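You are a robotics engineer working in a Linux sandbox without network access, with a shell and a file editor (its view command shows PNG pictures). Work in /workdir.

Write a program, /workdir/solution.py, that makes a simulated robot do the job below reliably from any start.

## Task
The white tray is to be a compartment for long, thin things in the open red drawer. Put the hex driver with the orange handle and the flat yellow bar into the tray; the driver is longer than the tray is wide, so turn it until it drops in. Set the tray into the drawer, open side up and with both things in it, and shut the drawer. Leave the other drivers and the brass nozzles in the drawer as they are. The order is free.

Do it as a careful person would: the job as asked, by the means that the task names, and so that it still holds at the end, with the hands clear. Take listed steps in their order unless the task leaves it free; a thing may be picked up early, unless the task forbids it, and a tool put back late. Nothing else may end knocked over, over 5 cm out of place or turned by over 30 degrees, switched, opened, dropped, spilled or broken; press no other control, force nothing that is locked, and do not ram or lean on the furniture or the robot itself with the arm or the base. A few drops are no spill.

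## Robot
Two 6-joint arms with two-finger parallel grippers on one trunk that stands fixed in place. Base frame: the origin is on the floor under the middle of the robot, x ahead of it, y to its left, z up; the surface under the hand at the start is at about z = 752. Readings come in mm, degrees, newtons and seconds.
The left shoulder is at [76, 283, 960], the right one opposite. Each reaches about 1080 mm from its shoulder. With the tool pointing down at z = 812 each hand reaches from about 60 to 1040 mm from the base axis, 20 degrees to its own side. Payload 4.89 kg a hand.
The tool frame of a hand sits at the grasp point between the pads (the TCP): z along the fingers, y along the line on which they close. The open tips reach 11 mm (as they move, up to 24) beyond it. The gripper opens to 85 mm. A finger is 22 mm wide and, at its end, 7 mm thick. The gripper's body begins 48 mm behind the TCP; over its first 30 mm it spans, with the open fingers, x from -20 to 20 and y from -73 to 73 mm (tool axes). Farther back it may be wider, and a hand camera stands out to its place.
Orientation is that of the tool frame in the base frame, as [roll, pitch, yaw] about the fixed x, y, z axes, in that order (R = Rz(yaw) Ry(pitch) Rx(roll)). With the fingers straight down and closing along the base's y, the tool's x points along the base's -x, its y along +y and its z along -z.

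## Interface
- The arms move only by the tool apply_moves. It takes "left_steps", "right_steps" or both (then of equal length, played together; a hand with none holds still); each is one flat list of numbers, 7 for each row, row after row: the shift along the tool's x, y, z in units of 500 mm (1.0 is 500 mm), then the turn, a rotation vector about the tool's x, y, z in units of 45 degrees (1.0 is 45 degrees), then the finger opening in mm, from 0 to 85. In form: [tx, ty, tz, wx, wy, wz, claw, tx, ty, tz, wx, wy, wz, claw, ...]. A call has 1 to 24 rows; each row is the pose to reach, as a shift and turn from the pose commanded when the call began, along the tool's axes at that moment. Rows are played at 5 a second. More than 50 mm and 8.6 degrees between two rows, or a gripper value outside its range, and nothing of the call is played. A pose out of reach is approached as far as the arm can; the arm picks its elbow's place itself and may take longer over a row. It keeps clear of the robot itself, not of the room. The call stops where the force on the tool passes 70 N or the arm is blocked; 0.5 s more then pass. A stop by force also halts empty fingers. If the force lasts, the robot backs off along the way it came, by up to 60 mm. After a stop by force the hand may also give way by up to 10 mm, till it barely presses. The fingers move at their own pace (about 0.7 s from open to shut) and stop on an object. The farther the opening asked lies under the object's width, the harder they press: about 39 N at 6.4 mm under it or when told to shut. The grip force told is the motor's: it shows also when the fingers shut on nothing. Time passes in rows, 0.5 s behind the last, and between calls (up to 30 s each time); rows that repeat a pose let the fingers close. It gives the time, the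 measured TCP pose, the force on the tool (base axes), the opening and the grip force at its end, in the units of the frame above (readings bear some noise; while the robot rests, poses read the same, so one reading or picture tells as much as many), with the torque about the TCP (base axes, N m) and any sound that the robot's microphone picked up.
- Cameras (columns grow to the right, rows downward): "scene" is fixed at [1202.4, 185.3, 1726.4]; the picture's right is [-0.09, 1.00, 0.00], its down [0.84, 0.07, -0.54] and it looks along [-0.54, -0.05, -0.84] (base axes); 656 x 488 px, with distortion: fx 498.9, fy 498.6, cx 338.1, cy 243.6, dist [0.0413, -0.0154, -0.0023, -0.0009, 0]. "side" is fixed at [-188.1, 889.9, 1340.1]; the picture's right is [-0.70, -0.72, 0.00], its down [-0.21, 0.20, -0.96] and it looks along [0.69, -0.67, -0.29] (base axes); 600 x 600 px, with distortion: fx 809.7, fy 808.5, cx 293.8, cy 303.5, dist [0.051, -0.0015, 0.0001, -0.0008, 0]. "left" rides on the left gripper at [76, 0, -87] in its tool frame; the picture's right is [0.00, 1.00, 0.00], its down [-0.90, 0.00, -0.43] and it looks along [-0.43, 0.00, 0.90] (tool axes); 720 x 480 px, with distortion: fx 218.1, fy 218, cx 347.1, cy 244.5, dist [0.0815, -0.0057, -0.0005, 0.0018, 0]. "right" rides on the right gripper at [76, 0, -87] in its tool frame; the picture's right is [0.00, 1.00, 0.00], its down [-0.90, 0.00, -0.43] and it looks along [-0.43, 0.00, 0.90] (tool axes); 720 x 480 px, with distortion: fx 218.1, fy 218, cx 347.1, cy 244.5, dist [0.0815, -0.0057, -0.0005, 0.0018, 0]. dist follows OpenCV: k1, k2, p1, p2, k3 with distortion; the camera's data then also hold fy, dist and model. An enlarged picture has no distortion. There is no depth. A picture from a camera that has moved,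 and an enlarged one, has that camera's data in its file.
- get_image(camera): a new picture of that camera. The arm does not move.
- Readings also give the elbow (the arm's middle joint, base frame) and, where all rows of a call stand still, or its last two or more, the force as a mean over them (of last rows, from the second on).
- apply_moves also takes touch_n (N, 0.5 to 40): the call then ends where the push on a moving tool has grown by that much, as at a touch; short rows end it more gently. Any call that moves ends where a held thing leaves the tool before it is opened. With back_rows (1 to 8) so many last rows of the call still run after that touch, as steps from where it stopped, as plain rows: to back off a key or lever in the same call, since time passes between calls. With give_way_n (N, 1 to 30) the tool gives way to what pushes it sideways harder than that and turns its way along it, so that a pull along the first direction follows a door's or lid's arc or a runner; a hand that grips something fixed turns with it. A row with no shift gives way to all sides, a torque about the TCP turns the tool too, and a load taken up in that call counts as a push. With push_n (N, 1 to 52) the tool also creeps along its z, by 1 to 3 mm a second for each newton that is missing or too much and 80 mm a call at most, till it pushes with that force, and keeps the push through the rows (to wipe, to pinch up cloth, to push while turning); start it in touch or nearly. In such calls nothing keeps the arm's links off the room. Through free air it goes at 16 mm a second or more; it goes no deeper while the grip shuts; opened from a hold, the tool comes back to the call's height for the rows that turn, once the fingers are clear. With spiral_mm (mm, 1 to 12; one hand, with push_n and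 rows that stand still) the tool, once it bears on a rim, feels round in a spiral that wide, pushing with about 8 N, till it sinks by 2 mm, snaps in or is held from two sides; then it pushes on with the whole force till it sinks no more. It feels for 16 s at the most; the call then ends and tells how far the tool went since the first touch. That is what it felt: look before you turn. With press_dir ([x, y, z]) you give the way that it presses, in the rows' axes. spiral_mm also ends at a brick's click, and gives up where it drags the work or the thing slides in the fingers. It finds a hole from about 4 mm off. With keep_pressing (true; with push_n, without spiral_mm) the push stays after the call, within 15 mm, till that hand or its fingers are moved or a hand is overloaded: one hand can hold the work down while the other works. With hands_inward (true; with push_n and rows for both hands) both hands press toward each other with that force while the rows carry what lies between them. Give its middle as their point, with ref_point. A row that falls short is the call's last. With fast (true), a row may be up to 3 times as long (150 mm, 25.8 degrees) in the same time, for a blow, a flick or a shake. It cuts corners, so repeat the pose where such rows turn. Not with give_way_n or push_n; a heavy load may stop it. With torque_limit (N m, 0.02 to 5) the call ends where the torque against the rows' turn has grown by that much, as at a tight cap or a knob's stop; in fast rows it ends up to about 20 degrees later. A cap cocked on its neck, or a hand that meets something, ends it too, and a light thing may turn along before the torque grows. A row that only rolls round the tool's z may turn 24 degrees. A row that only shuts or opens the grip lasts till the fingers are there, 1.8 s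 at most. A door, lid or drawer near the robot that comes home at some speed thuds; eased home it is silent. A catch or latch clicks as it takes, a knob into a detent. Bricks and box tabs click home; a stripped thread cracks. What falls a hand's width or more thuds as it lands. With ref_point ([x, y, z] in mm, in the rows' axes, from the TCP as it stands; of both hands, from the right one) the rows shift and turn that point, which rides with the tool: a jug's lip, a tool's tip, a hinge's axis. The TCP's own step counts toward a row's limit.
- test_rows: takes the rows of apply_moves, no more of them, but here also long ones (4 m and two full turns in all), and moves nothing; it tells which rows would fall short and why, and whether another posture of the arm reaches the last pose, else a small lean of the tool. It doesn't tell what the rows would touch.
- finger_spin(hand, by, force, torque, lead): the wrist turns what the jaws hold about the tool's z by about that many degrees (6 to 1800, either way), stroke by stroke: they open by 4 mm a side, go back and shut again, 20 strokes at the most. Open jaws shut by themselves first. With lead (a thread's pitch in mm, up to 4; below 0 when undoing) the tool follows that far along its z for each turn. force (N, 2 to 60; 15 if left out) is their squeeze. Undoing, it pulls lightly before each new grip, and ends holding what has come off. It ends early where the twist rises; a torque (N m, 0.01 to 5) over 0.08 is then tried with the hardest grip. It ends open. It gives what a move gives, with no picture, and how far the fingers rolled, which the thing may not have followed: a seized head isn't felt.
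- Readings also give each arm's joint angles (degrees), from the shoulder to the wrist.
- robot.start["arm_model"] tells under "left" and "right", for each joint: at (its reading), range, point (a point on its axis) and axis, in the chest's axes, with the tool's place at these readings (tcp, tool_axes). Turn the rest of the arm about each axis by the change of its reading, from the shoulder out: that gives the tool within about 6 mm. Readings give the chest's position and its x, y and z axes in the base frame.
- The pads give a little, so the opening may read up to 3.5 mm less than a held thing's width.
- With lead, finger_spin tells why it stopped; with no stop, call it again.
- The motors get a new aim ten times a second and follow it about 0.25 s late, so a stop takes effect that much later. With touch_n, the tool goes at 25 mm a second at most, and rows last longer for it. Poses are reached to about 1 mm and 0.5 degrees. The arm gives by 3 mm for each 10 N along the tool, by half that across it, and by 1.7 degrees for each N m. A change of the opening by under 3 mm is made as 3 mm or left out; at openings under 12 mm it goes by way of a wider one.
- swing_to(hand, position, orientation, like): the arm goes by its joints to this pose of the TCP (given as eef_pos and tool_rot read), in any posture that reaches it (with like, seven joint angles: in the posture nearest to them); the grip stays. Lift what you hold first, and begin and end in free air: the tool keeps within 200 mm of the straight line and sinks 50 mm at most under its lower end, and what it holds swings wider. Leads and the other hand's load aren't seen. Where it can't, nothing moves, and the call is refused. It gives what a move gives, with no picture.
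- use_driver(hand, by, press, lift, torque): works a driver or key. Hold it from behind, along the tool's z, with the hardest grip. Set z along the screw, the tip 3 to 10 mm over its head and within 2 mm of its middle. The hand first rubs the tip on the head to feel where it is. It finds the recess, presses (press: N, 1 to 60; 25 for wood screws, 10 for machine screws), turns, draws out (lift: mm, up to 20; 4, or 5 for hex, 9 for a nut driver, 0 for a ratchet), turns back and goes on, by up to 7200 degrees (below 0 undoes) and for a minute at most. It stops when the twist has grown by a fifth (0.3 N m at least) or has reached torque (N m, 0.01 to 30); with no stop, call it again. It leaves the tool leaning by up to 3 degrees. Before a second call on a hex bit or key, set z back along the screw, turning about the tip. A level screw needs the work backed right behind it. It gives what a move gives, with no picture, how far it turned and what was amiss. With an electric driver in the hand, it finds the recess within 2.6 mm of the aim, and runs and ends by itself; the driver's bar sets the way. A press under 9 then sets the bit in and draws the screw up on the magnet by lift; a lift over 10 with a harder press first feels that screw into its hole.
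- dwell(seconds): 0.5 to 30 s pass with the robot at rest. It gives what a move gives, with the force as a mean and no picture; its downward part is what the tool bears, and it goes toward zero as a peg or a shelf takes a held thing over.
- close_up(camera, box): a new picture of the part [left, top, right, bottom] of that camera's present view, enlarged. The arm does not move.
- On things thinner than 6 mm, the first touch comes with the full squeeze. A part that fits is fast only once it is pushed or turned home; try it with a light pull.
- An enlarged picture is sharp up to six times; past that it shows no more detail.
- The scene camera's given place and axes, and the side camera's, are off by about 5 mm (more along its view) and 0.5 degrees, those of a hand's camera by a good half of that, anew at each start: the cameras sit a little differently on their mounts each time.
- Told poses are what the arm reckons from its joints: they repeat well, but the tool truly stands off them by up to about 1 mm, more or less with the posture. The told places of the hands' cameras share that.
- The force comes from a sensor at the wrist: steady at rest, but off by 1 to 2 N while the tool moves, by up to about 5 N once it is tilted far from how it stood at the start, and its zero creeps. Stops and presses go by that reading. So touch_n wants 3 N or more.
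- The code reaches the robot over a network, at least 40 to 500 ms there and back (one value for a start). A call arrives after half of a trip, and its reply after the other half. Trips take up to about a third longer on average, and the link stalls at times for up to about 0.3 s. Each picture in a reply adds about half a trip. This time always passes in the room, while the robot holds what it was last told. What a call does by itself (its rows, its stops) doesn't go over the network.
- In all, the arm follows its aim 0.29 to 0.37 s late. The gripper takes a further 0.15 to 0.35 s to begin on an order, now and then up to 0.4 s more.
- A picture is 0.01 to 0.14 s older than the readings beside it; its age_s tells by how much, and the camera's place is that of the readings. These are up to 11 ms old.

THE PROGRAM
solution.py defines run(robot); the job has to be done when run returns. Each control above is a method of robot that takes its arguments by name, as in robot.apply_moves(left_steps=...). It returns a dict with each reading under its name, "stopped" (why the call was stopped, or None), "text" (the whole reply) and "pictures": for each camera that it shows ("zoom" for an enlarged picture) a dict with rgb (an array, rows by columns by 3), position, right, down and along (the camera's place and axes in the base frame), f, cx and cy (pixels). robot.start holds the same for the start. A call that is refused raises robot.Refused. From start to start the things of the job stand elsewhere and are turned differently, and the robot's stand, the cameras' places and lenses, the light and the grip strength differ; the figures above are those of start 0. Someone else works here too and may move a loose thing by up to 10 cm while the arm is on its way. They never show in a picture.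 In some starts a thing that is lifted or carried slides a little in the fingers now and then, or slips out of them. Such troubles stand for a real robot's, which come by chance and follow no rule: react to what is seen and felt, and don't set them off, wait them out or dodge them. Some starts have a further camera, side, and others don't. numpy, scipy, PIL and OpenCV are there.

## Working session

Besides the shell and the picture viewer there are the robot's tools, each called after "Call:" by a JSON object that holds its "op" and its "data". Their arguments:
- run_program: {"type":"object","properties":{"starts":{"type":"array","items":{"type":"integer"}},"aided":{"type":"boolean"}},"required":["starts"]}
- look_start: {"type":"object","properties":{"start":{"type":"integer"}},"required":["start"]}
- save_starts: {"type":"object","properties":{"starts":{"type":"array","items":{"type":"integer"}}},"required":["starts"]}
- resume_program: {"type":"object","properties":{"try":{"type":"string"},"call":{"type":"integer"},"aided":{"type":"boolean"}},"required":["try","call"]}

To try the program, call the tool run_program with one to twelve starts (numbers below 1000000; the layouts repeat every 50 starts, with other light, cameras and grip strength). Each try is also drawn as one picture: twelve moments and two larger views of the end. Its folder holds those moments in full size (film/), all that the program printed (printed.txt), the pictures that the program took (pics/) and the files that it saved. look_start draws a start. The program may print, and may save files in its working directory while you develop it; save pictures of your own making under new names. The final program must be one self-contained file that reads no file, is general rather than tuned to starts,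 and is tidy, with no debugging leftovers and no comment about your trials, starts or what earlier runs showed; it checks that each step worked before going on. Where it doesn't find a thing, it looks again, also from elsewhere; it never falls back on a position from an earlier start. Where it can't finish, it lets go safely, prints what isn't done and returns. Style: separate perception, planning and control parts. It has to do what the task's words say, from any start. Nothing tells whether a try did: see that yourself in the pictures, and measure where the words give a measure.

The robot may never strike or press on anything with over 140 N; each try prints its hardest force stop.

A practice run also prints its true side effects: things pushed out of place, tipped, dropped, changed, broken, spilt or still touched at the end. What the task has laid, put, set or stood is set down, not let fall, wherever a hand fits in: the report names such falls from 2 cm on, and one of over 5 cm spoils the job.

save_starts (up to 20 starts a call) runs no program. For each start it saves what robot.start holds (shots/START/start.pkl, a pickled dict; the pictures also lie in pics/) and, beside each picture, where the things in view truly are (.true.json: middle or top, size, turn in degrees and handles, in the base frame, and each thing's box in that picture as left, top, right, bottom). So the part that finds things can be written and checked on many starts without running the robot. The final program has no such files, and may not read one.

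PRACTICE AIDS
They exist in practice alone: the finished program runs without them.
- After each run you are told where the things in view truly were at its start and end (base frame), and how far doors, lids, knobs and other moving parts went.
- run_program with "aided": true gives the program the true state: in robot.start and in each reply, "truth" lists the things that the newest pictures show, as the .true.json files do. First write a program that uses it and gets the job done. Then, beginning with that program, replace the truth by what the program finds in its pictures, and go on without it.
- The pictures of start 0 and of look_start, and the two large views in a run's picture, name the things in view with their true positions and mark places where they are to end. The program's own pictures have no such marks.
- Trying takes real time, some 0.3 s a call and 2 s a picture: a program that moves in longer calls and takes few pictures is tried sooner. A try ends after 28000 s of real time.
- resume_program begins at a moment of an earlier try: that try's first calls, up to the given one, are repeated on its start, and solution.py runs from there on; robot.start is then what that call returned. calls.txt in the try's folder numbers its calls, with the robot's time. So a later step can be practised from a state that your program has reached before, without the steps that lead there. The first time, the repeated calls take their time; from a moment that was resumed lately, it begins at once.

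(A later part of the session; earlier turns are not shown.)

Call:
{"op": "run_program", "data": {"starts": [302,355,410,464,516,569,620,676], "aided": true}}

```text
start 302: the program ran to its end; ended at 201 s after 91 calls; force stops 0; side effects: none; picture: runs/019_start302/film.png
truly, at the start (base frame, mm): hex driver middle [841.0, 134.0, 910.0], turned -16.0 degrees; white sorting tray top [803.0, -8.0, 903.0], turned 172.0 degrees; test bar middle [824.0, -269.0, 905.0], turned -159.0 degrees; sorting tray middle [803.0, -8.0, 911.0], turned 172.0 degrees; inside of the third island drawer top [544.0, -33.0, 752.0], turned -90.0 degrees; third island drawer middle [486.0, -33.0, 784.0], slid to 300.0 (shut 0.0, open 312.0); brass nozzle middle [498.0, -243.0, 762.0], turned -77.0 degrees; brass nozzle middle [497.0, -207.0, 762.0], turned -104.0 degrees; hex driver middle [406.0, 87.0, 762.0], turned -78.0 degrees; brass nozzle middle [498.0, -153.0, 762.0], turned -84.0 degrees
truly, at the end (base frame, mm): hex driver middle [792.0, 59.0, 765.0], turned -79.0 degrees; test bar middle [841.0, 85.0, 760.0], turned 102.0 degrees; sorting tray middle [808.0, 66.0, 763.0], turned 102.0 degrees; third island drawer middle [786.0, -33.0, 784.0], slid to -0.0 (shut 0.0, open 312.0)
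truly, parts that move: third island drawer slides from 0 (shut) to 312 (open) mm: 300 at the start, -0 to 300 on the way, -0 at the end; white printer gantry slides from -100 (shut) to 10 (open) mm: -0 at the start, -0 to -0 on the way, -0 at the end; white printer model dial turns from 0 (shut) to 60 (open) degrees: -0 at the start, -0 to -0 on the way, -0 at the end; white printer bed carriage slides from -50 (shut) to 30 (open) mm: -0 at the start, -0 to -0 on the way, -0 at the end; second island drawer slides from 0 (shut) to 312 (open) mm: 0 at the start, 0 to 0 on the way, 0 at the end; third pull-out board slides from 0 (shut) to 300 (open) mm: 0 at the start, 0 to 0 on the way, 0 at the end; fourth island drawer slides from 0 (shut) to 312 (open) mm: 0 at the start, 0 to 0 on the way, 0 at the end
Setback: the right hand did not get through (stopped in row 7 (right hand): the held thing left the tool; the commanded pose is now the measured one).
Done: both things lie in the tray, the tray is in the drawer, and the drawer is shut.
calls 91 time 200.4 cpu 26

start 355: the program ran to its end; ended at 145 s after 65 calls; force stops 0; side effects: none; picture: runs/019_start355/film.png
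truly, at the start (base frame, mm): hex driver middle [738.0, 225.0, 910.0], turned -171.0 degrees; white sorting tray top [927.0, 27.0, 903.0], turned -146.0 degrees; test bar middle [837.0, -429.0, 905.0], turned 32.0 degrees; sorting tray middle [927.0, 27.0, 911.0], turned -146.0 degrees; inside of the third island drawer top [594.0, -83.0, 752.0], turned -90.0 degrees; third island drawer middle [536.0, -83.0, 784.0], slid to 300.0 (shut 0.0, open 312.0); hex driver middle [647.0, 32.0, 762.0], turned -77.0 degrees; brass nozzle middle [548.0, -203.0, 762.0], turned -84.0 degrees; brass nozzle middle [547.0, -257.0, 762.0], turned -104.0 degrees; brass nozzle middle [549.0, -164.0, 762.0], turned -76.0 degrees; hex driver middle [456.0, 37.0, 762.0], turned -78.0 degrees; brass nozzle middle [548.0, -293.0, 762.0], turned -77.0 degrees; printed cube middle [980.0, 160.0, 914.0], turned 0.0 degrees; brass nozzle middle [548.0, -110.0, 762.0], turned -97.0 degrees
truly, at the end (base frame, mm): hex driver middle [835.0, 30.0, 765.0], turned -77.0 degrees; test bar middle [877.0, 33.0, 760.0], turned 102.0 degrees; sorting tray middle [853.0, 32.0, 763.0], turned -78.0 degrees; third island drawer middle [836.0, -83.0, 784.0], slid to -0.0 (shut 0.0, open 312.0)
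truly, parts that move: third island drawer slides from 0 (shut) to 312 (open) mm: 300 at the start, -0 to 300 on the way, -0 at the end; white printer model dial turns from 0 (shut) to 60 (open) degrees: -0 at the start, -0 to -0 on the way, -0 at the end; white printer gantry slides from -100 (shut) to 10 (open) mm: -0 at the start, -0 to -0 on the way, -0 at the end; white printer bed carriage slides from -50 (shut) to 30 (open) mm: -0 at the start, -0 to -0 on the way, -0 at the end; second island drawer slides from 0 (shut) to 312 (open) mm: 0 at the start, 0 to 0 on the way, 0 at the end; second pull-out board slides from 0 (shut) to 300 (open) mm: 0 at the start, 0 to 0 on the way, 0 at the end; third pull-out board slides from 0 (shut) to 300 (open) mm: 0 at the start, 0 to 0 on the way, 0 at the end; white printer home button slides from 0 (shut) to 3 (open) mm: -0 at the start, -0 to -0 on the way, -0 at the end
Done: both things lie in the tray, the tray is in the drawer, and the drawer is shut.
calls 65 time 144.8 cpu 16

start 410: the program ran to its end; ended at 888 s after 293 calls; force stops 0; side effects: none; picture: runs/019_start410/film.png
truly, at the start (base frame, mm): hex driver middle [871.0, 290.0, 910.0], turned -42.0 degrees; white sorting tray top [1030.0, -13.0, 903.0], turned 92.0 degrees; test bar middle [811.0, -152.0, 905.0], turned 98.0 degrees; sorting tray middle [1030.0, -13.0, 911.0], turned 92.0 degrees; inside of the third island drawer top [644.0, -33.0, 752.0], turned -90.0 degrees; third island drawer middle [586.0, -33.0, 784.0], slid to 300.0 (shut 0.0, open 312.0); brass nozzle middle [597.0, -207.0, 762.0], turned -104.0 degrees; brass nozzle middle [598.0, -153.0, 762.0], turned -84.0 degrees; brass nozzle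 middle [599.0, -114.0, 762.0], turned -76.0 degrees; brass nozzle middle [598.0, -243.0, 762.0], turned -77.0 degrees; brass nozzle middle [598.0, -60.0, 762.0], turned -97.0 degrees
truly, at the end (base frame, mm): hex driver middle [815.0, 202.0, 913.0], turned -113.0 degrees; white sorting tray top [846.0, 193.0, 903.0], turned 69.0 degrees; test bar middle [882.0, 183.0, 908.0], turned 66.0 degrees; sorting tray middle [846.0, 193.0, 911.0], turned 69.0 degrees; inside of the third island drawer top [644.0, -33.0, 752.0], turned -90.0 degrees; third island drawer middle [586.0, -33.0, 784.0], slid to 300.0 (shut 0.0, open 312.0)
truly, parts that move: third island drawer slides from 0 (shut) to 312 (open) mm: 300 at the start, 300 to 300 on the way, 300 at the end; white printer print head slides from -90 (shut) to 90 (open) mm: 0 at the start, 0 to 0 on the way, 0 at the end; white printer gantry slides from -100 (shut) to 10 (open) mm: -0 at the start, -0 to -0 on the way, -0 at the end; white printer model dial turns from 0 (shut) to 60 (open) degrees: -0 at the start, -0 to -0 on the way, -0 at the end; white printer bed carriage slides from -50 (shut) to 30 (open) mm: -0 at the start, -0 to -0 on the way, -0 at the end; third pull-out board slides from 0 (shut) to 300 (open) mm: 0 at the start, 0 to 0 on the way, 0 at the end; second island drawer slides from 0 (shut) to 312 (open) mm: 0 at the start, 0 to 0 on the way, 0 at the end; second pull-out board slides from 0 (shut) to 300 (open) mm: 0 at the start, 0 to 0 on the way, 0 at the end
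Setback: the left hand did not get through (stopped in row 7 (left hand): the held thing left the tool; the commanded pose is now the measured one).
Setback: the left hand did not get through (stopped in row 7 (left hand): the held thing left the tool; the commanded pose is now the measured one).
Setback: the driver cannot be seen where expected.
Setback: the left hand did not get through (stopped in row 4 (left hand): the held thing left the tool; the commanded pose is now the measured one).
Setback: no way was found to take the next thing.
Gave up: too many steps have failed. Not done: the tray is not in the drawer; the drawer is not shut.
calls 293 time 887.9 cpu 374

start 464: the program ran to its end; ended at 152 s after 65 calls; force stops 0; side effects: none; picture: runs/019_start464/film.png
truly, at the start (base frame, mm): hex driver middle [771.0, 233.0, 910.0], turned 9.0 degrees; white sorting tray top [871.0, 24.0, 903.0], turned 53.0 degrees; test bar middle [1025.0, 42.0, 905.0], turned 107.0 degrees; sorting tray middle [871.0, 24.0, 911.0], turned 53.0 degrees; inside of the third island drawer top [594.0, -33.0, 752.0], turned -90.0 degrees; third island drawer middle [536.0, -33.0, 784.0], slid to 300.0 (shut 0.0, open 312.0); brass nozzle middle [548.0, -243.0, 762.0], turned -77.0 degrees; brass nozzle middle [547.0, -207.0, 762.0], turned -104.0 degrees; white printer model dial middle [1015.0, -275.0, 940.0], turned to -0.0 degrees (shut 0.0, open 60.0); brass nozzle middle [548.0, -153.0, 762.0], turned -84.0 degrees; brass nozzle middle [549.0, -114.0, 762.0], turned -76.0 degrees; white printer gantry middle [1058.0, -425.0, 1232.0], slid to -0.0 (shut -100.0, open 10.0); white printer bed carriage middle [1073.0, -425.0, 1021.0],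 slid to -0.0 (shut -50.0, open 30.0); white printer build plate middle [1073.0, -425.0, 1057.0], turned -90.0 degrees; white printer print head middle [1055.0, -425.0, 1249.0], slid to 0.0 (shut -90.0, open 90.0); brass nozzle middle [548.0, -60.0, 762.0], turned -97.0 degrees
truly, at the end (base frame, mm): hex driver middle [875.0, 71.0, 765.0], turned 102.0 degrees; test bar middle [833.0, 63.0, 760.0], turned -78.0 degrees; sorting tray middle [858.0, 71.0, 763.0], turned 102.0 degrees; third island drawer middle [836.0, -33.0, 784.0], slid to -0.0 (shut 0.0, open 312.0)
truly, parts that move: third island drawer slides from 0 (shut) to 312 (open) mm: 300 at the start, -0 to 300 on the way, -0 at the end; white printer model dial turns from 0 (shut) to 60 (open) degrees: -0 at the start, -0 to -0 on the way, -0 at the end; white printer gantry slides from -100 (shut) to 10 (open) mm: -0 at the start, -0 to -0 on the way, -0 at the end; white printer bed carriage slides from -50 (shut) to 30 (open) mm: -0 at the start, -0 to -0 on the way, -0 at the end; white printer print head slides from -90 (shut) to 90 (open) mm: 0 at the start, 0 to 0 on the way, 0 at the end; second island drawer slides from 0 (shut) to 312 (open) mm: 0 at the start, 0 to 0 on the way, 0 at the end; third pull-out board slides from 0 (shut) to 300 (open) mm: 0 at the start, 0 to 0 on the way, 0 at the end; second pull-out board slides from 0 (shut) to 300 (open) mm: 0 at the start, 0 to 0 on the way, 0 at the end
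Done: both things lie in the tray, the tray is in the drawer, and the drawer is shut.
calls 65 time 152.0 cpu 16

start 516: the program ran to its end; ended at 203 s after 84 calls; force stops 0; side effects: none; picture: runs/019_start516/film.png
truly, at the start (base frame, mm): hex driver middle [749.0, 294.0, 910.0], turned 52.0 degrees; white sorting tray top [982.0, -62.0, 903.0], turned 21.0 degrees; test bar middle [726.0, -186.0, 905.0], turned -19.0 degrees; sorting tray middle [982.0, -62.0, 911.0], turned 21.0 degrees; inside of the third island drawer top [594.0, -33.0, 752.0], turned -90.0 degrees; third island drawer middle [536.0, -33.0, 784.0], slid to 300.0 (shut 0.0, open 312.0); brass nozzle middle [548.0, -243.0, 762.0], turned -77.0 degrees; brass nozzle middle [547.0, -207.0, 762.0], turned -104.0 degrees; hex driver middle [456.0, 87.0, 762.0], turned -78.0 degrees; brass nozzle middle [548.0, -153.0, 762.0], turned -84.0 degrees; hex driver middle [647.0, 82.0, 762.0], turned -77.0 degrees
truly, at the end (base frame, mm): hex driver middle [836.0, 69.0, 765.0], turned 102.0 degrees; test bar middle [881.0, 61.0, 760.0], turned 101.0 degrees; sorting tray middle [853.0, 72.0, 763.0], turned 102.0 degrees; third island drawer middle [836.0, -33.0, 784.0], slid to -0.0 (shut 0.0, open 312.0)
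truly, parts that move: third island drawer slides from 0 (shut) to 312 (open) mm: 300 at the start, -0 to 300 on the way, -0 at the end; white printer print head slides from -90 (shut) to 90 (open) mm: 0 at the start, 0 to 0 on the way, 0 at the end; white printer gantry slides from -100 (shut) to 10 (open) mm: -0 at the start, -0 to -0 on the way, -0 at the end; white printer model dial turns from 0 (shut) to 60 (open) degrees: -0 at the start, -0 to -0 on the way, -0 at the end; white printer bed carriage slides from -50 (shut) to 30 (open) mm: -0 at the start, -0 to -0 on the way, -0 at the end; third pull-out board slides from 0 (shut) to 300 (open) mm: 0 at the start, 0 to 0 on the way, 0 at the end; second island drawer slides from 0 (shut) to 312 (open) mm: 0 at the start, 0 to 0 on the way, 0 at the end; second pull-out board slides from 0 (shut) to 300 (open) mm: 0 at the start, 0 to 0 on the way, 0 at the end
Done: both things lie in the tray, the tray is in the drawer, and the drawer is shut.
calls 84 time 202.7 cpu 22

start 569: the program ran to its end; ended at 147 s after 67 calls; force stops 0; side effects: none; picture: runs/019_start569/film.png
truly, at the start (base frame, mm): hex driver middle [781.0, 380.0, 910.0], turned 6.0 degrees; white sorting tray top [772.0, 204.0, 903.0], turned -31.0 degrees; test bar middle [794.0, -66.0, 905.0], turned -100.0 degrees; sorting tray middle [772.0, 204.0, 911.0], turned -31.0 degrees; inside of the third island drawer top [594.0, -33.0, 752.0], turned -90.0 degrees; third island drawer middle [536.0, -33.0, 784.0], slid to 300.0 (shut 0.0, open 312.0); brass nozzle middle [549.0, -114.0, 762.0], turned -76.0 degrees; brass nozzle middle [548.0, -153.0, 762.0], turned -84.0 degrees; brass nozzle middle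 [548.0, -60.0, 762.0], turned -97.0 degrees; brass nozzle middle [547.0, -207.0, 762.0], turned -104.0 degrees; brass nozzle middle [548.0, -243.0, 762.0], turned -77.0 degrees; printed cube middle [980.0, 329.0, 914.0], turned 0.0 degrees; hex driver middle [647.0, 82.0, 762.0], turned -77.0 degrees; second island drawer middle [836.0, 551.0, 784.0], slid to 0.0 (shut 0.0, open 312.0)
truly, at the end (base frame, mm): hex driver middle [837.0, 70.0, 765.0], turned -79.0 degrees; test bar middle [880.0, 78.0, 760.0], turned -79.0 degrees; sorting tray middle [855.0, 74.0, 763.0], turned -79.0 degrees; third island drawer middle [836.0, -33.0, 784.0], slid to -0.0 (shut 0.0, open 312.0)
truly, parts that move: third island drawer slides from 0 (shut) to 312 (open) mm: 300 at the start, -0 to 300 on the way, -0 at the end; second island drawer slides from 0 (shut) to 312 (open) mm: 0 at the start, 0 to 0 on the way, 0 at the end; white printer print head slides from -90 (shut) to 90 (open) mm: 0 at the start, 0 to 0 on the way, 0 at the end; white printer gantry slides from -100 (shut) to 10 (open) mm: -0 at the start, -0 to -0 on the way, -0 at the end; white printer model dial turns from 0 (shut) to 60 (open) degrees: -0 at the start, -0 to -0 on the way, -0 at the end; white printer bed carriage slides from -50 (shut) to 30 (open) mm: -0 at the start, -0 to -0 on the way, -0 at the end; second pull-out board slides from 0 (shut) to 300 (open) mm: 0 at the start, 0 to 0 on the way, 0 at the end; third pull-out board slides from 0 (shut) to 300 (open) mm: 0 at the start, 0 to 0 on the way, 0 at the end
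Done: both things lie in the tray, the tray is in the drawer, and the drawer is shut.
calls 67 time 147.1 cpu 17

start 620: the program ran to its end; ended at 283 s after 119 calls; force stops 0; side effects: none; picture: runs/019_start620/film.png
truly, at the start (base frame, mm): hex driver middle [964.0, 209.0, 910.0], turned -171.0 degrees; white sorting tray top [845.0, 29.0, 903.0], turned -3.0 degrees; test bar middle [680.0, -218.0, 905.0], turned 38.0 degrees; sorting tray middle [845.0, 29.0, 911.0], turned -3.0 degrees; inside of the third island drawer top [444.0, 17.0, 752.0], turned -90.0 degrees; third island drawer middle [386.0, 17.0, 784.0], slid to 300.0 (shut 0.0, open 312.0); brass nozzle middle [398.0, -193.0, 762.0], turned -77.0 degrees; brass nozzle middle [397.0, -157.0, 762.0], turned -104.0 degrees; brass nozzle middle [398.0, -103.0, 762.0], turned -84.0 degrees; white printer model dial middle [865.0, -225.0, 940.0], turned to -0.0 degrees (shut 0.0, open 60.0); brass nozzle middle [399.0, -64.0, 762.0], turned -76.0 degrees; hex driver middle [497.0, 132.0, 762.0], turned -77.0 degrees; brass nozzle middle [398.0, -10.0, 762.0], turned -97.0 degrees; white printer gantry middle [908.0, -375.0, 1232.0], slid to -0.0 (shut -100.0, open 10.0); white printer print head middle [905.0, -375.0, 1249.0], slid to 0.0 (shut -90.0, open 90.0); white printer bed carriage middle [923.0, -375.0, 1021.0], slid to -0.0 (shut -50.0, open 30.0)
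truly, at the end (base frame, mm): hex driver middle [733.0, 108.0, 765.0], turned -76.0 degrees; test bar middle [686.0, 98.0, 760.0], turned 101.0 degrees; sorting tray middle [707.0, 108.0, 763.0], turned 102.0 degrees; third island drawer middle [686.0, 17.0, 784.0], slid to -0.0 (shut 0.0, open 312.0)
truly, parts that move: third island drawer slides from 0 (shut) to 312 (open) mm: 300 at the start, -0 to 300 on the way, -0 at the end; white printer model dial turns from 0 (shut) to 60 (open) degrees: -0 at the start, -0 to -0 on the way, -0 at the end; white printer gantry slides from -100 (shut) to 10 (open) mm: -0 at the start, -0 to -0 on the way, -0 at the end; white printer print head slides from -90 (shut) to 90 (open) mm: 0 at the start, 0 to 0 on the way, 0 at the end; white printer bed carriage slides from -50 (shut) to 30 (open) mm: -0 at the start, -0 to -0 on the way, -0 at the end; third pull-out board slides from 0 (shut) to 300 (open) mm: 0 at the start, 0 to 0 on the way, 0 at the end; white printer home button slides from 0 (shut) to 3 (open) mm: -0 at the start, -0 to -0 on the way, -0 at the end; fourth island drawer slides from 0 (shut) to 312 (open) mm: 0 at the start, 0 to 0 on the way, 0 at the end
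Setback: the fingers missed the bar.
Setback: the left hand did not get through (stopped in row 4 (left hand): the held thing left the tool; the commanded pose is now the measured one).
Setback: the left hand did not get through (stopped in row 8 (left hand): the held thing left the tool; the commanded pose is now the measured one).
Done: both things lie in the tray, the tray is in the drawer, and the drawer is shut.
calls 119 time 283.1 cpu 40

start 676: the program ran to its end; ended at 275 s after 123 calls; force stops 0; side effects: none; picture: runs/019_start676/film.png
truly, at the start (base frame, mm): hex driver middle [700.0, 377.0, 910.0], turned -81.0 degrees; white sorting tray top [706.0, 29.0, 903.0], turned 84.0 degrees; test bar middle [798.0, -273.0, 905.0], turned 70.0 degrees; sorting tray middle [706.0, 29.0, 911.0], turned 84.0 degrees; inside of the third island drawer top [494.0, 67.0, 752.0], turned -90.0 degrees; third island drawer middle [436.0, 67.0, 784.0], slid to 300.0 (shut 0.0, open 312.0); hex driver middle [547.0, 182.0, 762.0], turned -77.0 degrees; hex driver middle [356.0, 187.0, 762.0], turned -78.0 degrees; brass nozzle middle [448.0, -143.0, 762.0], turned -77.0 degrees; brass nozzle middle [447.0, -107.0, 762.0], turned -104.0 degrees
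truly, at the end (base frame, mm): hex driver middle [740.0, 164.0, 765.0], turned -89.0 degrees; test bar middle [785.0, 182.0, 760.0], turned 102.0 degrees; sorting tray middle [754.0, 171.0, 763.0], turned 102.0 degrees; third island drawer middle [736.0, 67.0, 784.0], slid to -0.0 (shut 0.0, open 312.0)
truly, parts that move: third island drawer slides from 0 (shut) to 312 (open) mm: 300 at the start, -0 to 300 on the way, -0 at the end; white printer model dial turns from 0 (shut) to 60 (open) degrees: -0 at the start, -0 to -0 on the way, -0 at the end; white printer print head slides from -90 (shut) to 90 (open) mm: 0 at the start, 0 to 0 on the way, 0 at the end; white printer gantry slides from -100 (shut) to 10 (open) mm: -0 at the start, -0 to -0 on the way, -0 at the end; white printer bed carriage slides from -50 (shut) to 30 (open) mm: -0 at the start, -0 to -0 on the way, -0 at the end; white printer load and eject button slides from 0 (shut) to 3 (open) mm: -0 at the start, -0 to -0 on the way, -0 at the end; white printer print button slides from 0 (shut) to 3 (open) mm: -0 at the start, -0 to -0 on the way, -0 at the end; fourth island drawer slides from 0 (shut) to 312 (open) mm: 0 at the start, 0 to 0 on the way, 0 at the end
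Setback: the right hand did not get through (stopped in row 8 (right hand): the held thing left the tool; the commanded pose is now the measured one).
Done: both things lie in the tray, the tray is in the drawer, and the drawer is shut.
calls 123 time 275.1 cpu 40
```

```bash
cd /workdir && grep -v "shift" runs/019_start410/log.txt | cut -c1-200 | head -150; ls runs/019_start410 | grep '^w'
```

```text
   #0 drawer (array([426. , -27.7]), -0.23)
   #0 bench [727.  -28.9]
   #3 drawer (array([427.3, -28.4]), -0.21)
   #3 drawer (array([426.5, -27.9]), -0.22)
   #3 bench [726.5 -29.1]
   contents [(80, 117, -78, 77, 10), (271, 112, -76, 77, 10), (172, -31, 89, 5, 4), (172, -84, 89, 6, 6), (172, -122, 89, 6, 6), (171, -176, 89, 7, 6), (172, -212, 89, 7, 6)]
   #6 search tray none
   #6 search driver [873.4 289.8 910. ] yaw -41.9 tilt 0.0  ERR [2.  1.5 0. ] yaw 0.1 tt 0 sc 1.00 sh 1.00
   #7 settle driver [873.4 289.3 910. ] yaw -41.8 tilt 0.0  ERR [2.3 1.1 0. ] yaw 0.2 tt 0 sc 0.96 sh 1.00
   #7 search bar none
   #11 search tray none
   #11 search driver none
   #11 search bar [ 811.7 -152.3  905. ] yaw 97.4 tilt 0.0  ERR [-0.4 -0.6  0. ] yaw -0.6 tt 0 sc 1.00 sh 1.00
   #12 settle bar [ 811.4 -152.8  905. ] yaw 97.4 tilt 0.0  ERR [-0.8 -0.3  0. ] yaw -0.6 tt 0 sc 1.00 sh 1.00
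   #13 search tray [1023.9  -10.1  911. ] yaw 91.6 tilt 0.0  ERR [3.1 6.  0. ] yaw -0.4 tt 0 sc 1.00 sh 1.00
   #16 search tray [1031.4  -13.7  911. ] yaw 91.3 tilt 0.0  ERR [-0.7 -1.4  0. ] yaw -0.7 tt 0 sc 1.00 sh 1.00
   #17 settle tray [1031.7  -13.5  911. ] yaw 91.3 tilt 0.0  ERR [-0.5 -1.7  0. ] yaw -0.7 tt 0 sc 1.00 sh 1.00
   clutter [(535, 552, 13, 5), (440, 503, 72, 42), (532, 452, 23, 8), (509, 353, 23, 17), (438, 292, 25, 16)]
MOVE #17 t41.7 left tray -> bench tilt 45 skew 0 cant 0 at [84. -6.] open 21 bal 0 cost 38
   #20 settle tray [1032.2  -13.7  911. ] yaw 91.5 tilt 0.0  ERR [-0.8 -2.2  0. ] yaw -0.5 tt 0 sc 0.78 sh 0.99
   #27 t67.3 left [834.4, 123.7, 928.5] F [-0.6, -0.8, 2.4] gap 2.9 ['stopped in row 2 (left hand): TOUCH']
   #27 lower True [ 0.3  0.  -0.9]
   #30 settle tray [847.9  40.3 911. ] yaw 91.4 tilt 0.0  ERR [-1.7 -2.9  0. ] yaw 0.4 tt 0 sc 0.96 sh 0.98
MOVE #30 t70.5 left driver -> tray tilt 0 skew 0 cant 0 at [-24.   0.] open 37 bal 1 cost 0
   #33 settle driver [871.1 289.8 910. ] yaw -42.0 tilt 0.0  ERR [ 0.2 -0.1  0. ] yaw -0.0 tt 0 sc 0.86 sh 1.00
   #38 in hand driver [870.8 289.5 945. ] yaw -42.3 tilt 1.1  ERR [ 0.1 -0.5 -1. ] yaw -0.3 tt 0 moved [ 0.1 -0.1 -0.2]
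   #40 in hand driver [831.7  40.4 947.5] yaw -88.4 tilt 1.6  ERR [-1.4 -0.2 -2.5] yaw -0.4 tt 1 moved [-1.3  0.2 -1.4]
   #40 settle tray [844.9  40.6 911. ] yaw 91.1 tilt 0.0  ERR [-1.4  0.1  0. ] yaw 0.1 tt 0 sc 1.00 sh 0.69
   #42 t92.3 left [827.2, 63.0, 927.9] F [-0.7, -0.6, 1.5] gap 19.2 ['stopped in row 3 (left hand): TOUCH']
   #42 lower True [-0.3 -0.2 -2.2]
   #45 settle tray [844.9  40.6 911. ] yaw 91.2 tilt 0.0  ERR [-1.4  0.2  0. ] yaw 0.2 tt 0 sc 1.00 sh 0.78
   #45 settle driver [827.8  38.3 913. ] yaw -89.0 tilt 0.0  ERR [ 0.7 -0.2  0. ] yaw -0.0 tt 0 sc 0.96 sh 1.00
MOVE #45 t95.7 left bar -> tray tilt 24 skew 0 cant 0 at [-4.  0.] open 34 bal 1 cost 12
   #47 settle bar [ 810.9 -153.   905. ] yaw 97.6 tilt 0.0  ERR [-1.   0.2  0. ] yaw -0.4 tt 0 sc 1.00 sh 1.00
   #52 in hand bar [ 810.7 -153.4  941.7] yaw 97.6 tilt 1.8  ERR [-0.4  0.3  0.7] yaw -0.4 tt 0 moved [ 0.3  0.  -0.1]
   #53 t109.1 left [860.4, 20.2, 967.6] F [-0.4, -0.2, -0.1] gap 0.0 ['stopped in row 7 (left hand): the held thing left the tool; the commanded pose is now the measured one']
Setback: the left hand did not get through (stopped in row 7 (left hand): the held thing left the tool; the commanded pose is now the measured one).
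   #57 search bar [832.  -87.2 905. ] yaw 98.2 tilt 0.0  ERR [ -9.    2.3 -13. ] yaw 2.2 tt 14 sc 1.00 sh 0.75
   #59 search bar [833.8 -77.5 905. ] yaw 95.5 tilt 0.0  ERR [  0.4  -0.8 -13. ] yaw -0.5 tt 14 sc 1.00 sh 0.96
   #60 settle bar [833.5 -77.6 905. ] yaw 95.7 tilt 0.0  ERR [  0.4  -0.6 -13. ] yaw -0.3 tt 14 sc 1.00 sh 0.95
MOVE #60 t120.0 left bar -> tray tilt 24 skew 0 cant 0 at [-4.  0.] open 34 bal 1 cost 12
   #62 settle bar [832.6 -77.  905. ] yaw 96.2 tilt 0.0  ERR [  1.    0.3 -13. ] yaw 0.2 tt 14 sc 0.95 sh 0.94
   #67 in hand bar [832. -78. 942.] yaw 96.1 tilt 6.9  ERR [ -1.5   1.  -13. ] yaw 0.1 tt 14 moved [-0.   0.2  0.7]
   #69 in hand bar [870.3  40.5 944.6] yaw 90.9 tilt 0.7  ERR [ -1.6   0.6 -11.4] yaw -0.1 tt 5 moved [-0.4 -0.3  0.6]
   #69 settle tray [845.4  41.1 911. ] yaw 91.2 tilt 0.0  ERR [-0.9 -0.3  0. ] yaw 0.2 tt 0 sc 1.00 sh 0.57
   #71 t142.8 left [870.3, 51.9, 930.0] F [-0.2, 0.0, 0.8] gap 16.1 ['stopped in row 3 (left hand): TOUCH']
   #71 lower True [0.2 0.1 1.2]
   #74 settle tray [845.4  41.1 911. ] yaw 91.2 tilt 0.0  ERR [-0.9 -0.4  0. ] yaw 0.2 tt 0 sc 1.00 sh 0.70
   #74 settle bar [871.9  43.2 908. ] yaw 88.6 tilt 0.0  ERR [-0.8  0.1  0. ] yaw -0.4 tt 0 sc 1.00 sh 1.00
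MOVE #74 t146.2 left tray -> drawer tilt 0 skew 0 cant 0 at [ 0. 58.] open 21 bal 1 cost 9
   #76 settle tray [845.1  41.1 911. ] yaw 91.3 tilt 0.0  ERR [-0.9 -0.1  0. ] yaw 0.3 tt 0 sc 1.00 sh 0.80
   #76 settle driver [828.2  39.4 913. ] yaw -88.8 tilt 0.0  ERR [-0.4  0.2  0. ] yaw 0.2 tt 0 sc 0.96 sh 0.58
   #76 settle bar [873.6  42.3 908. ] yaw 88.4 tilt 0.0  ERR [-1.6 -1.7  0. ] yaw -0.6 tt 0 sc 0.82 sh 1.00
   #81 in hand tray [844.1  40.8 942.1] yaw 91.4 tilt 2.3  ERR [-0.2  0.9  1.1] yaw 0.4 tt 2 moved [-1.   0.9 -4.2]
   #82 t160.8 left [600.9, 56.9, 964.0] F [-0.4, -0.3, -0.1] gap 0.0 ['stopped in row 7 (left hand): the held thing left the tool; the commanded pose is now the measured one']
Setback: the left hand did not get through (stopped in row 7 (left hand): the held thing left the tool; the commanded pose is now the measured one).
   #86 search tray none
   #87 search tray [732.8  57.2 911. ] yaw 93.0 tilt 0.0  ERR [3.6 7.  0. ] yaw 0.0 tt 0 sc 0.97 sh 1.00
   #89 search tray [743.2  45.9 911. ] yaw 93.4 tilt 0.0  ERR [-3.1  0.   0. ] yaw -0.6 tt 0 sc 1.00 sh 1.00
   #90 settle tray [743.3  46.2 911. ] yaw 93.4 tilt 0.0  ERR [-2.8 -0.2  0. ] yaw -0.6 tt 0 sc 1.00 sh 1.00
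   #92 search driver none
   #93 search driver [711.9  49.4 765. ] yaw -87.2 tilt 0.0  ERR [33.2 13.3  3. ] yaw -10.2 tt 0 sc 0.99 sh 1.00
   #96 search driver [724.5  44.8 765. ] yaw -87.3 tilt 0.0  ERR [38.5 25.7  3. ] yaw -10.3 tt 0 sc 1.00 sh 1.00
   #97 settle driver none
   #100 search bar none
   #101 search bar [766.2  58.3 908. ] yaw 90.4 tilt 0.0  ERR [3.4 8.8 0. ] yaw 0.4 tt 0 sc 0.99 sh 1.00
   #104 search bar [775.7  53.3 908. ] yaw 90.1 tilt 0.0  ERR [-1.7 -0.7  0. ] yaw 0.1 tt 0 sc 1.00 sh 1.00
   #105 settle bar [775.6  53.6 908. ] yaw 90.1 tilt 0.0  ERR [-1.4 -0.6  0. ] yaw 0.1 tt 0 sc 1.00 sh 1.00
MOVE #105 t207.0 left tray -> bench tilt 0 skew 0 cant 0 at [ 0. 58.] open 21 bal 1 cost 0
   #107 settle tray [743.9  47.4 911. ] yaw 93.4 tilt 0.0  ERR [-1.7 -0.8  0. ] yaw -0.6 tt 0 sc 1.00 sh 0.79
   #107 settle bar [775.1  53.2 908. ] yaw 90.0 tilt 0.0  ERR [-1.8 -0.1  0. ] yaw -0.0 tt 0 sc 0.87 sh 1.00
   #112 in hand tray [743.9  47.6 947.2] yaw 93.2 tilt 0.5  ERR [-0.5 -0.9  0.2] yaw 0.2 tt 1 moved [ 0.7 -0.3  1.3]
   #114 in hand tray [886.2 166.4 948. ] yaw 93.8 tilt 0.3  ERR [-0.6 -0.2  1. ] yaw -0.2 tt 0 moved [-0.3  0.5 -0.4]
   #116 t228.8 left [829.4, 161.4, 928.3] F [-0.4, -0.6, -0.6] gap 2.9 ['stopped in row 3 (left hand): TOUCH']
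   #116 lower True [ 0.3 -0.   0.5]
   #119 settle tray [888.3 165.4 911. ] yaw 93.3 tilt 0.0  ERR [-1.6 -0.2  0. ] yaw 0.3 tt 0 sc 1.00 sh 0.79
   #119 settle bar [922.5 170.7 908. ] yaw 89.7 tilt 0.0  ERR [-2.3 -2.5  0. ] yaw -0.3 tt 0 sc 0.79 sh 1.00
MOVE #119 t231.7 right driver -> bench tilt 44 skew 0 cant 0 at [-27.   7.] open 0 bal 0 cost 23
   #122 settle driver none
   #123 search driver none
   #125 search driver none
Setback: the driver cannot be seen where expected.
   #127 search driver none
   #128 search driver [861.3 167.9 913. ] yaw -87.1 tilt 0.0  ERR [-5.2 -5.4  0. ] yaw 0.9 tt 0 sc 1.00 sh 1.00
   #130 search driver [867.6 163.8 913. ] yaw -88.0 tilt 0.0  ERR [-0.8  0.6  0. ] yaw -0.0 tt 0 sc 0.96 sh 1.00
   #131 settle driver [867.7 164.  913. ] yaw -88.0 tilt 0.0  ERR [-1.   0.7  0. ] yaw -0.0 tt 0 sc 0.98 sh 1.00
MOVE #131 t254.7 left tray -> drawer tilt 0 skew 0 cant 0 at [ 0. 58.] open 21 bal 1 cost 15
   #134 settle tray [888.9 165.4 911. ] yaw 93.3 tilt 0.0  ERR [-1.6 -0.8  0. ] yaw 0.3 tt 0 sc 1.00 sh 0.80
   #134 settle driver [868.5 163.  913. ] yaw -87.7 tilt 0.0  ERR [0.1 1.5 0. ] yaw 0.3 tt 0 sc 0.94 sh 0.58
   #134 settle bar [921.  171.2 908. ] yaw 89.7 tilt 0.0  ERR [-1.8 -1.   0. ] yaw -0.3 tt 0 sc 0.90 sh 1.00
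   #138 t273.6 left [830.8, 161.6, 964.9] F [-0.1, -1.0, -0.3] gap 0.0 ['stopped in row 4 (left hand): the held thing left the tool; the commanded pose is now the measured one']
Setback: the left hand did not get through (stopped in row 4 (left hand): the held thing left the tool; the commanded pose is now the measured one).
   #142 search tray [887.6 166.2 911. ] yaw 94.0 tilt 0.0  ERR [-0.9 -1.6  0. ] yaw 0.0 tt 0 sc 1.00 sh 1.00
   #143 settle tray [887.3 166.3 911. ] yaw 94.1 tilt 0.0  ERR [-0.8 -1.3  0. ] yaw 0.1 tt 0 sc 1.00 sh 1.00
   #145 search driver [855.3 161.1 913. ] yaw -88.0 tilt 0.0  ERR [0.9 1.2 0. ] yaw 0.0 tt 46 sc 0.99 sh 1.00
   #146 settle driver [855.2 160.9 913. ] yaw -88.0 tilt 0.0  ERR [1.2 1.1 0. ] yaw 0.0 tt 46 sc 0.99 sh 1.00
   #148 search bar [923.9 173.2 908. ] yaw 91.2 tilt 0.0  ERR [-0.8 -0.9  0. ] yaw 0.2 tt 0 sc 0.98 sh 1.00
   #149 settle bar [923.6 173.1 908. ] yaw 91.1 tilt 0.0  ERR [-0.9 -0.5  0. ] yaw 0.1 tt 0 sc 0.99 sh 1.00
MOVE #149 none
   #153 search tray [886.7 167.5 911. ] yaw 93.9 tilt 0.0  ERR [ 0.5 -0.7  0. ] yaw -0.1 tt 0 sc 1.00 sh 1.00
   #154 settle tray [886.6 167.3 911. ] yaw 94.0 tilt 0.0  ERR [ 0.3 -0.7  0. ] yaw 0.0 tt 0 sc 1.00 sh 1.00
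   #154 search driver [854.2 163.8 913. ] yaw -88.0 tilt 0.0  ERR [-1.8  0.3  0. ] yaw 0.0 tt 46 sc 0.95 sh 1.00
   #155 settle driver [854.6 162.2 913. ] yaw -88.0 tilt 0.0  ERR [-0.2  0.6  0. ] yaw -0.0 tt 46 sc 0.99 sh 1.00
   #155 search bar [923.5 174.7 908. ] yaw 91.1 tilt 0.0  ERR [ 0.7 -0.5  0. ] yaw 0.1 tt 0 sc 1.00 sh 1.00
   #156 settle bar [923.5 174.  908. ] yaw 91.1 tilt 0.0  ERR [-0.  -0.5  0. ] yaw 0.1 tt 0 sc 1.00 sh 1.00
   #161 search tray none
   #161 search driver [856.3 163.  913. ] yaw -88.0 tilt 0.0  ERR [-0.9  2.4  0. ] yaw 0.0 tt 46 sc 0.94 sh 1.00
   #161 search bar none
   clutter [(461, 101, 16, 12), (233, -320, 10, 8), (84, -410, 43, 13)]
Setback: no way was found to take the next thing.
MOVE #161 none
   #165 search tray [886.1 166.5 911. ] yaw 94.2 tilt 0.0  ERR [-0.5 -0.   0. ] yaw 0.2 tt 0 sc 0.77 sh 1.00
   #166 settle tray [886.1 165.7 911. ] yaw 93.9 tilt 0.0  ERR [-1.3 -0.   0. ] yaw -0.1 tt 0 sc 1.00 sh 1.00
   #166 search driver [852.5 165.5 913. ] yaw -88.4 tilt 0.0  ERR [-3.5 -1.4  0. ] yaw -0.4 tt 46 sc 0.81 sh 1.00
   #167 settle driver [853.7 162.6 913. ] yaw -88.2 tilt 0.0  ERR [-0.6 -0.3  0. ] yaw -0.2 tt 46 sc 0.94 sh 1.00
   #167 search bar [922.5 173.2 908. ] yaw 90.7 tilt 0.0  ERR [-0.8  0.5  0. ] yaw -0.3 tt 0 sc 0.98 sh 1.00
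   #168 settle bar [923.6 172.  908. ] yaw 90.8 tilt 0.0  ERR [-2.  -0.6  0. ] yaw -0.2 tt 0 sc 0.95 sh 1.00
   #171 search tray none
   #171 search driver none
   #171 search bar none
   clutter [(438, 466, 42, 35), (529, 439, 16, 11), (510, 344, 35, 20), (438, 281, 35, 27), (468, 102, 27, 23)]
Setback: no way was found to take the next thing.
MOVE #171 none
   #174 search tray [887.9 166.  911. ] yaw 93.9 tilt 0.0  ERR [-1.1 -1.9  0. ] yaw -0.1 tt 0 sc 1.00 sh 1.00
   #175 settle tray [887.5 166.1 911. ] yaw 94.0 tilt 0.0  ERR [-1.  -1.4  0. ] yaw -0.0 tt 0 sc 1.00 sh 1.00
   #175 search driver [855.6 161.7 913. ] yaw -88.0 tilt 0.0  ERR [0.3 1.6 0. ] yaw -0.0 tt 46 sc 0.95 sh 1.00
   #176 settle driver [855.2 161.3 913. ] yaw -88.0 tilt 0.0  ERR [0.7 1.2 0. ] yaw -0.0 tt 46 sc 0.96 sh 1.00
   #176 search bar [924.6 172.8 908. ] yaw 91.1 tilt 0.0  ERR [-1.3 -1.6  0. ] yaw 0.1 tt 0 sc 1.00 sh 1.00
   #177 settle bar [924.2 172.8 908. ] yaw 91.1 tilt 0.0  ERR [-1.2 -1.1  0. ] yaw 0.1 tt 0 sc 1.00 sh 1.00
   #180 search tray [890.7 169.  911. ] yaw 93.7 tilt 0.0  ERR [ 1.7 -4.8  0. ] yaw -0.3 tt 0 sc 0.99 sh 1.00
   #180 search driver none
   #180 search bar none
   clutter [(455, 510, 35, 11), (435, 438, 7, 7), (532, 448, 22, 8), (504, 352, 16, 16), (431, 292, 21, 16)]
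Setback: no way was found to take the next thing.
MOVE #180 none
   #184 search tray [888.5 166.8 911. ] yaw 93.9 tilt 0.0  ERR [-0.4 -2.5  0. ] yaw -0.1 tt 0 sc 1.00 sh 1.00
   #185 settle tray [888.  166.8 911. ] yaw 94.0 tilt 0.0  ERR [-0.4 -2.   0. ] yaw 0.0 tt 0 sc 1.00 sh 1.00
   #185 search driver [856.2 162.7 913. ] yaw -87.9 tilt 0.0  ERR [-0.7  2.2  0. ] yaw 0.1 tt 46 sc 0.98 sh 1.00
   #186 settle driver [855.8 161.9 913. ] yaw -88.0 tilt 0.0  ERR [0.2 1.8 0. ] yaw 0.0 tt 46 sc 0.98 sh 1.00
   #186 search bar [925.3 173.6 908. ] yaw 91.1 tilt 0.0  ERR [-0.4 -2.3  0. ] yaw 0.1 tt 0 sc 0.99 sh 1.00
   #187 settle bar [924.9 173.5 908. ] yaw 91.1 tilt 0.0  ERR [-0.5 -1.8  0. ] yaw 0.1 tt 0 sc 0.99 sh 1.00
   #192 search tray [888.4 167.6 911. ] yaw 94.1 tilt 0.0  ERR [ 0.4 -2.5  0. ] yaw 0.1 tt 0 sc 1.00 sh 0.89
   #192 search driver [856.4 163.6 913. ] yaw -88.0 tilt 0.0  ERR [-1.5  2.4  0. ] yaw 0.0 tt 46 sc 0.95 sh 1.00
   #192 search bar [925.6 175.8 908. ] yaw 90.8 tilt 0.0  ERR [ 1.7 -2.6  0. ] yaw -0.2 tt 0 sc 1.00 sh 1.00
   clutter [(440, 503, 72, 42), (455, 94, 8, 7)]
Setback: no way was found to take the next thing.
MOVE #192 none
   #196 search tray [885.6 167.2 911. ] yaw 93.7 tilt 0.0  ERR [0.2 0.4 0. ] yaw -0.3 tt 0 sc 0.85 sh 1.00
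   #197 settle tray [885.8 167.  911. ] yaw 93.9 tilt 0.0  ERR [0.  0.2 0. ] yaw -0.1 tt 0 sc 1.00 sh 1.00
   #197 search driver [852.5 166.2 913. ] yaw -88.3 tilt 0.0  ERR [-4.3 -1.4  0. ] yaw -0.3 tt 46 sc 0.82 sh 1.00
w017.pkl
w030.pkl
w045.pkl
w060.pkl
w074.pkl
w105.pkl
w119.pkl
w131.pkl
w149.pkl
w161.pkl
w171.pkl
w180.pkl
w192.pkl
w202.pkl
w211.pkl
w221.pkl
w235.pkl
w244.pkl
w254.pkl
w263.pkl
w273.pkl
w283.pkl
```

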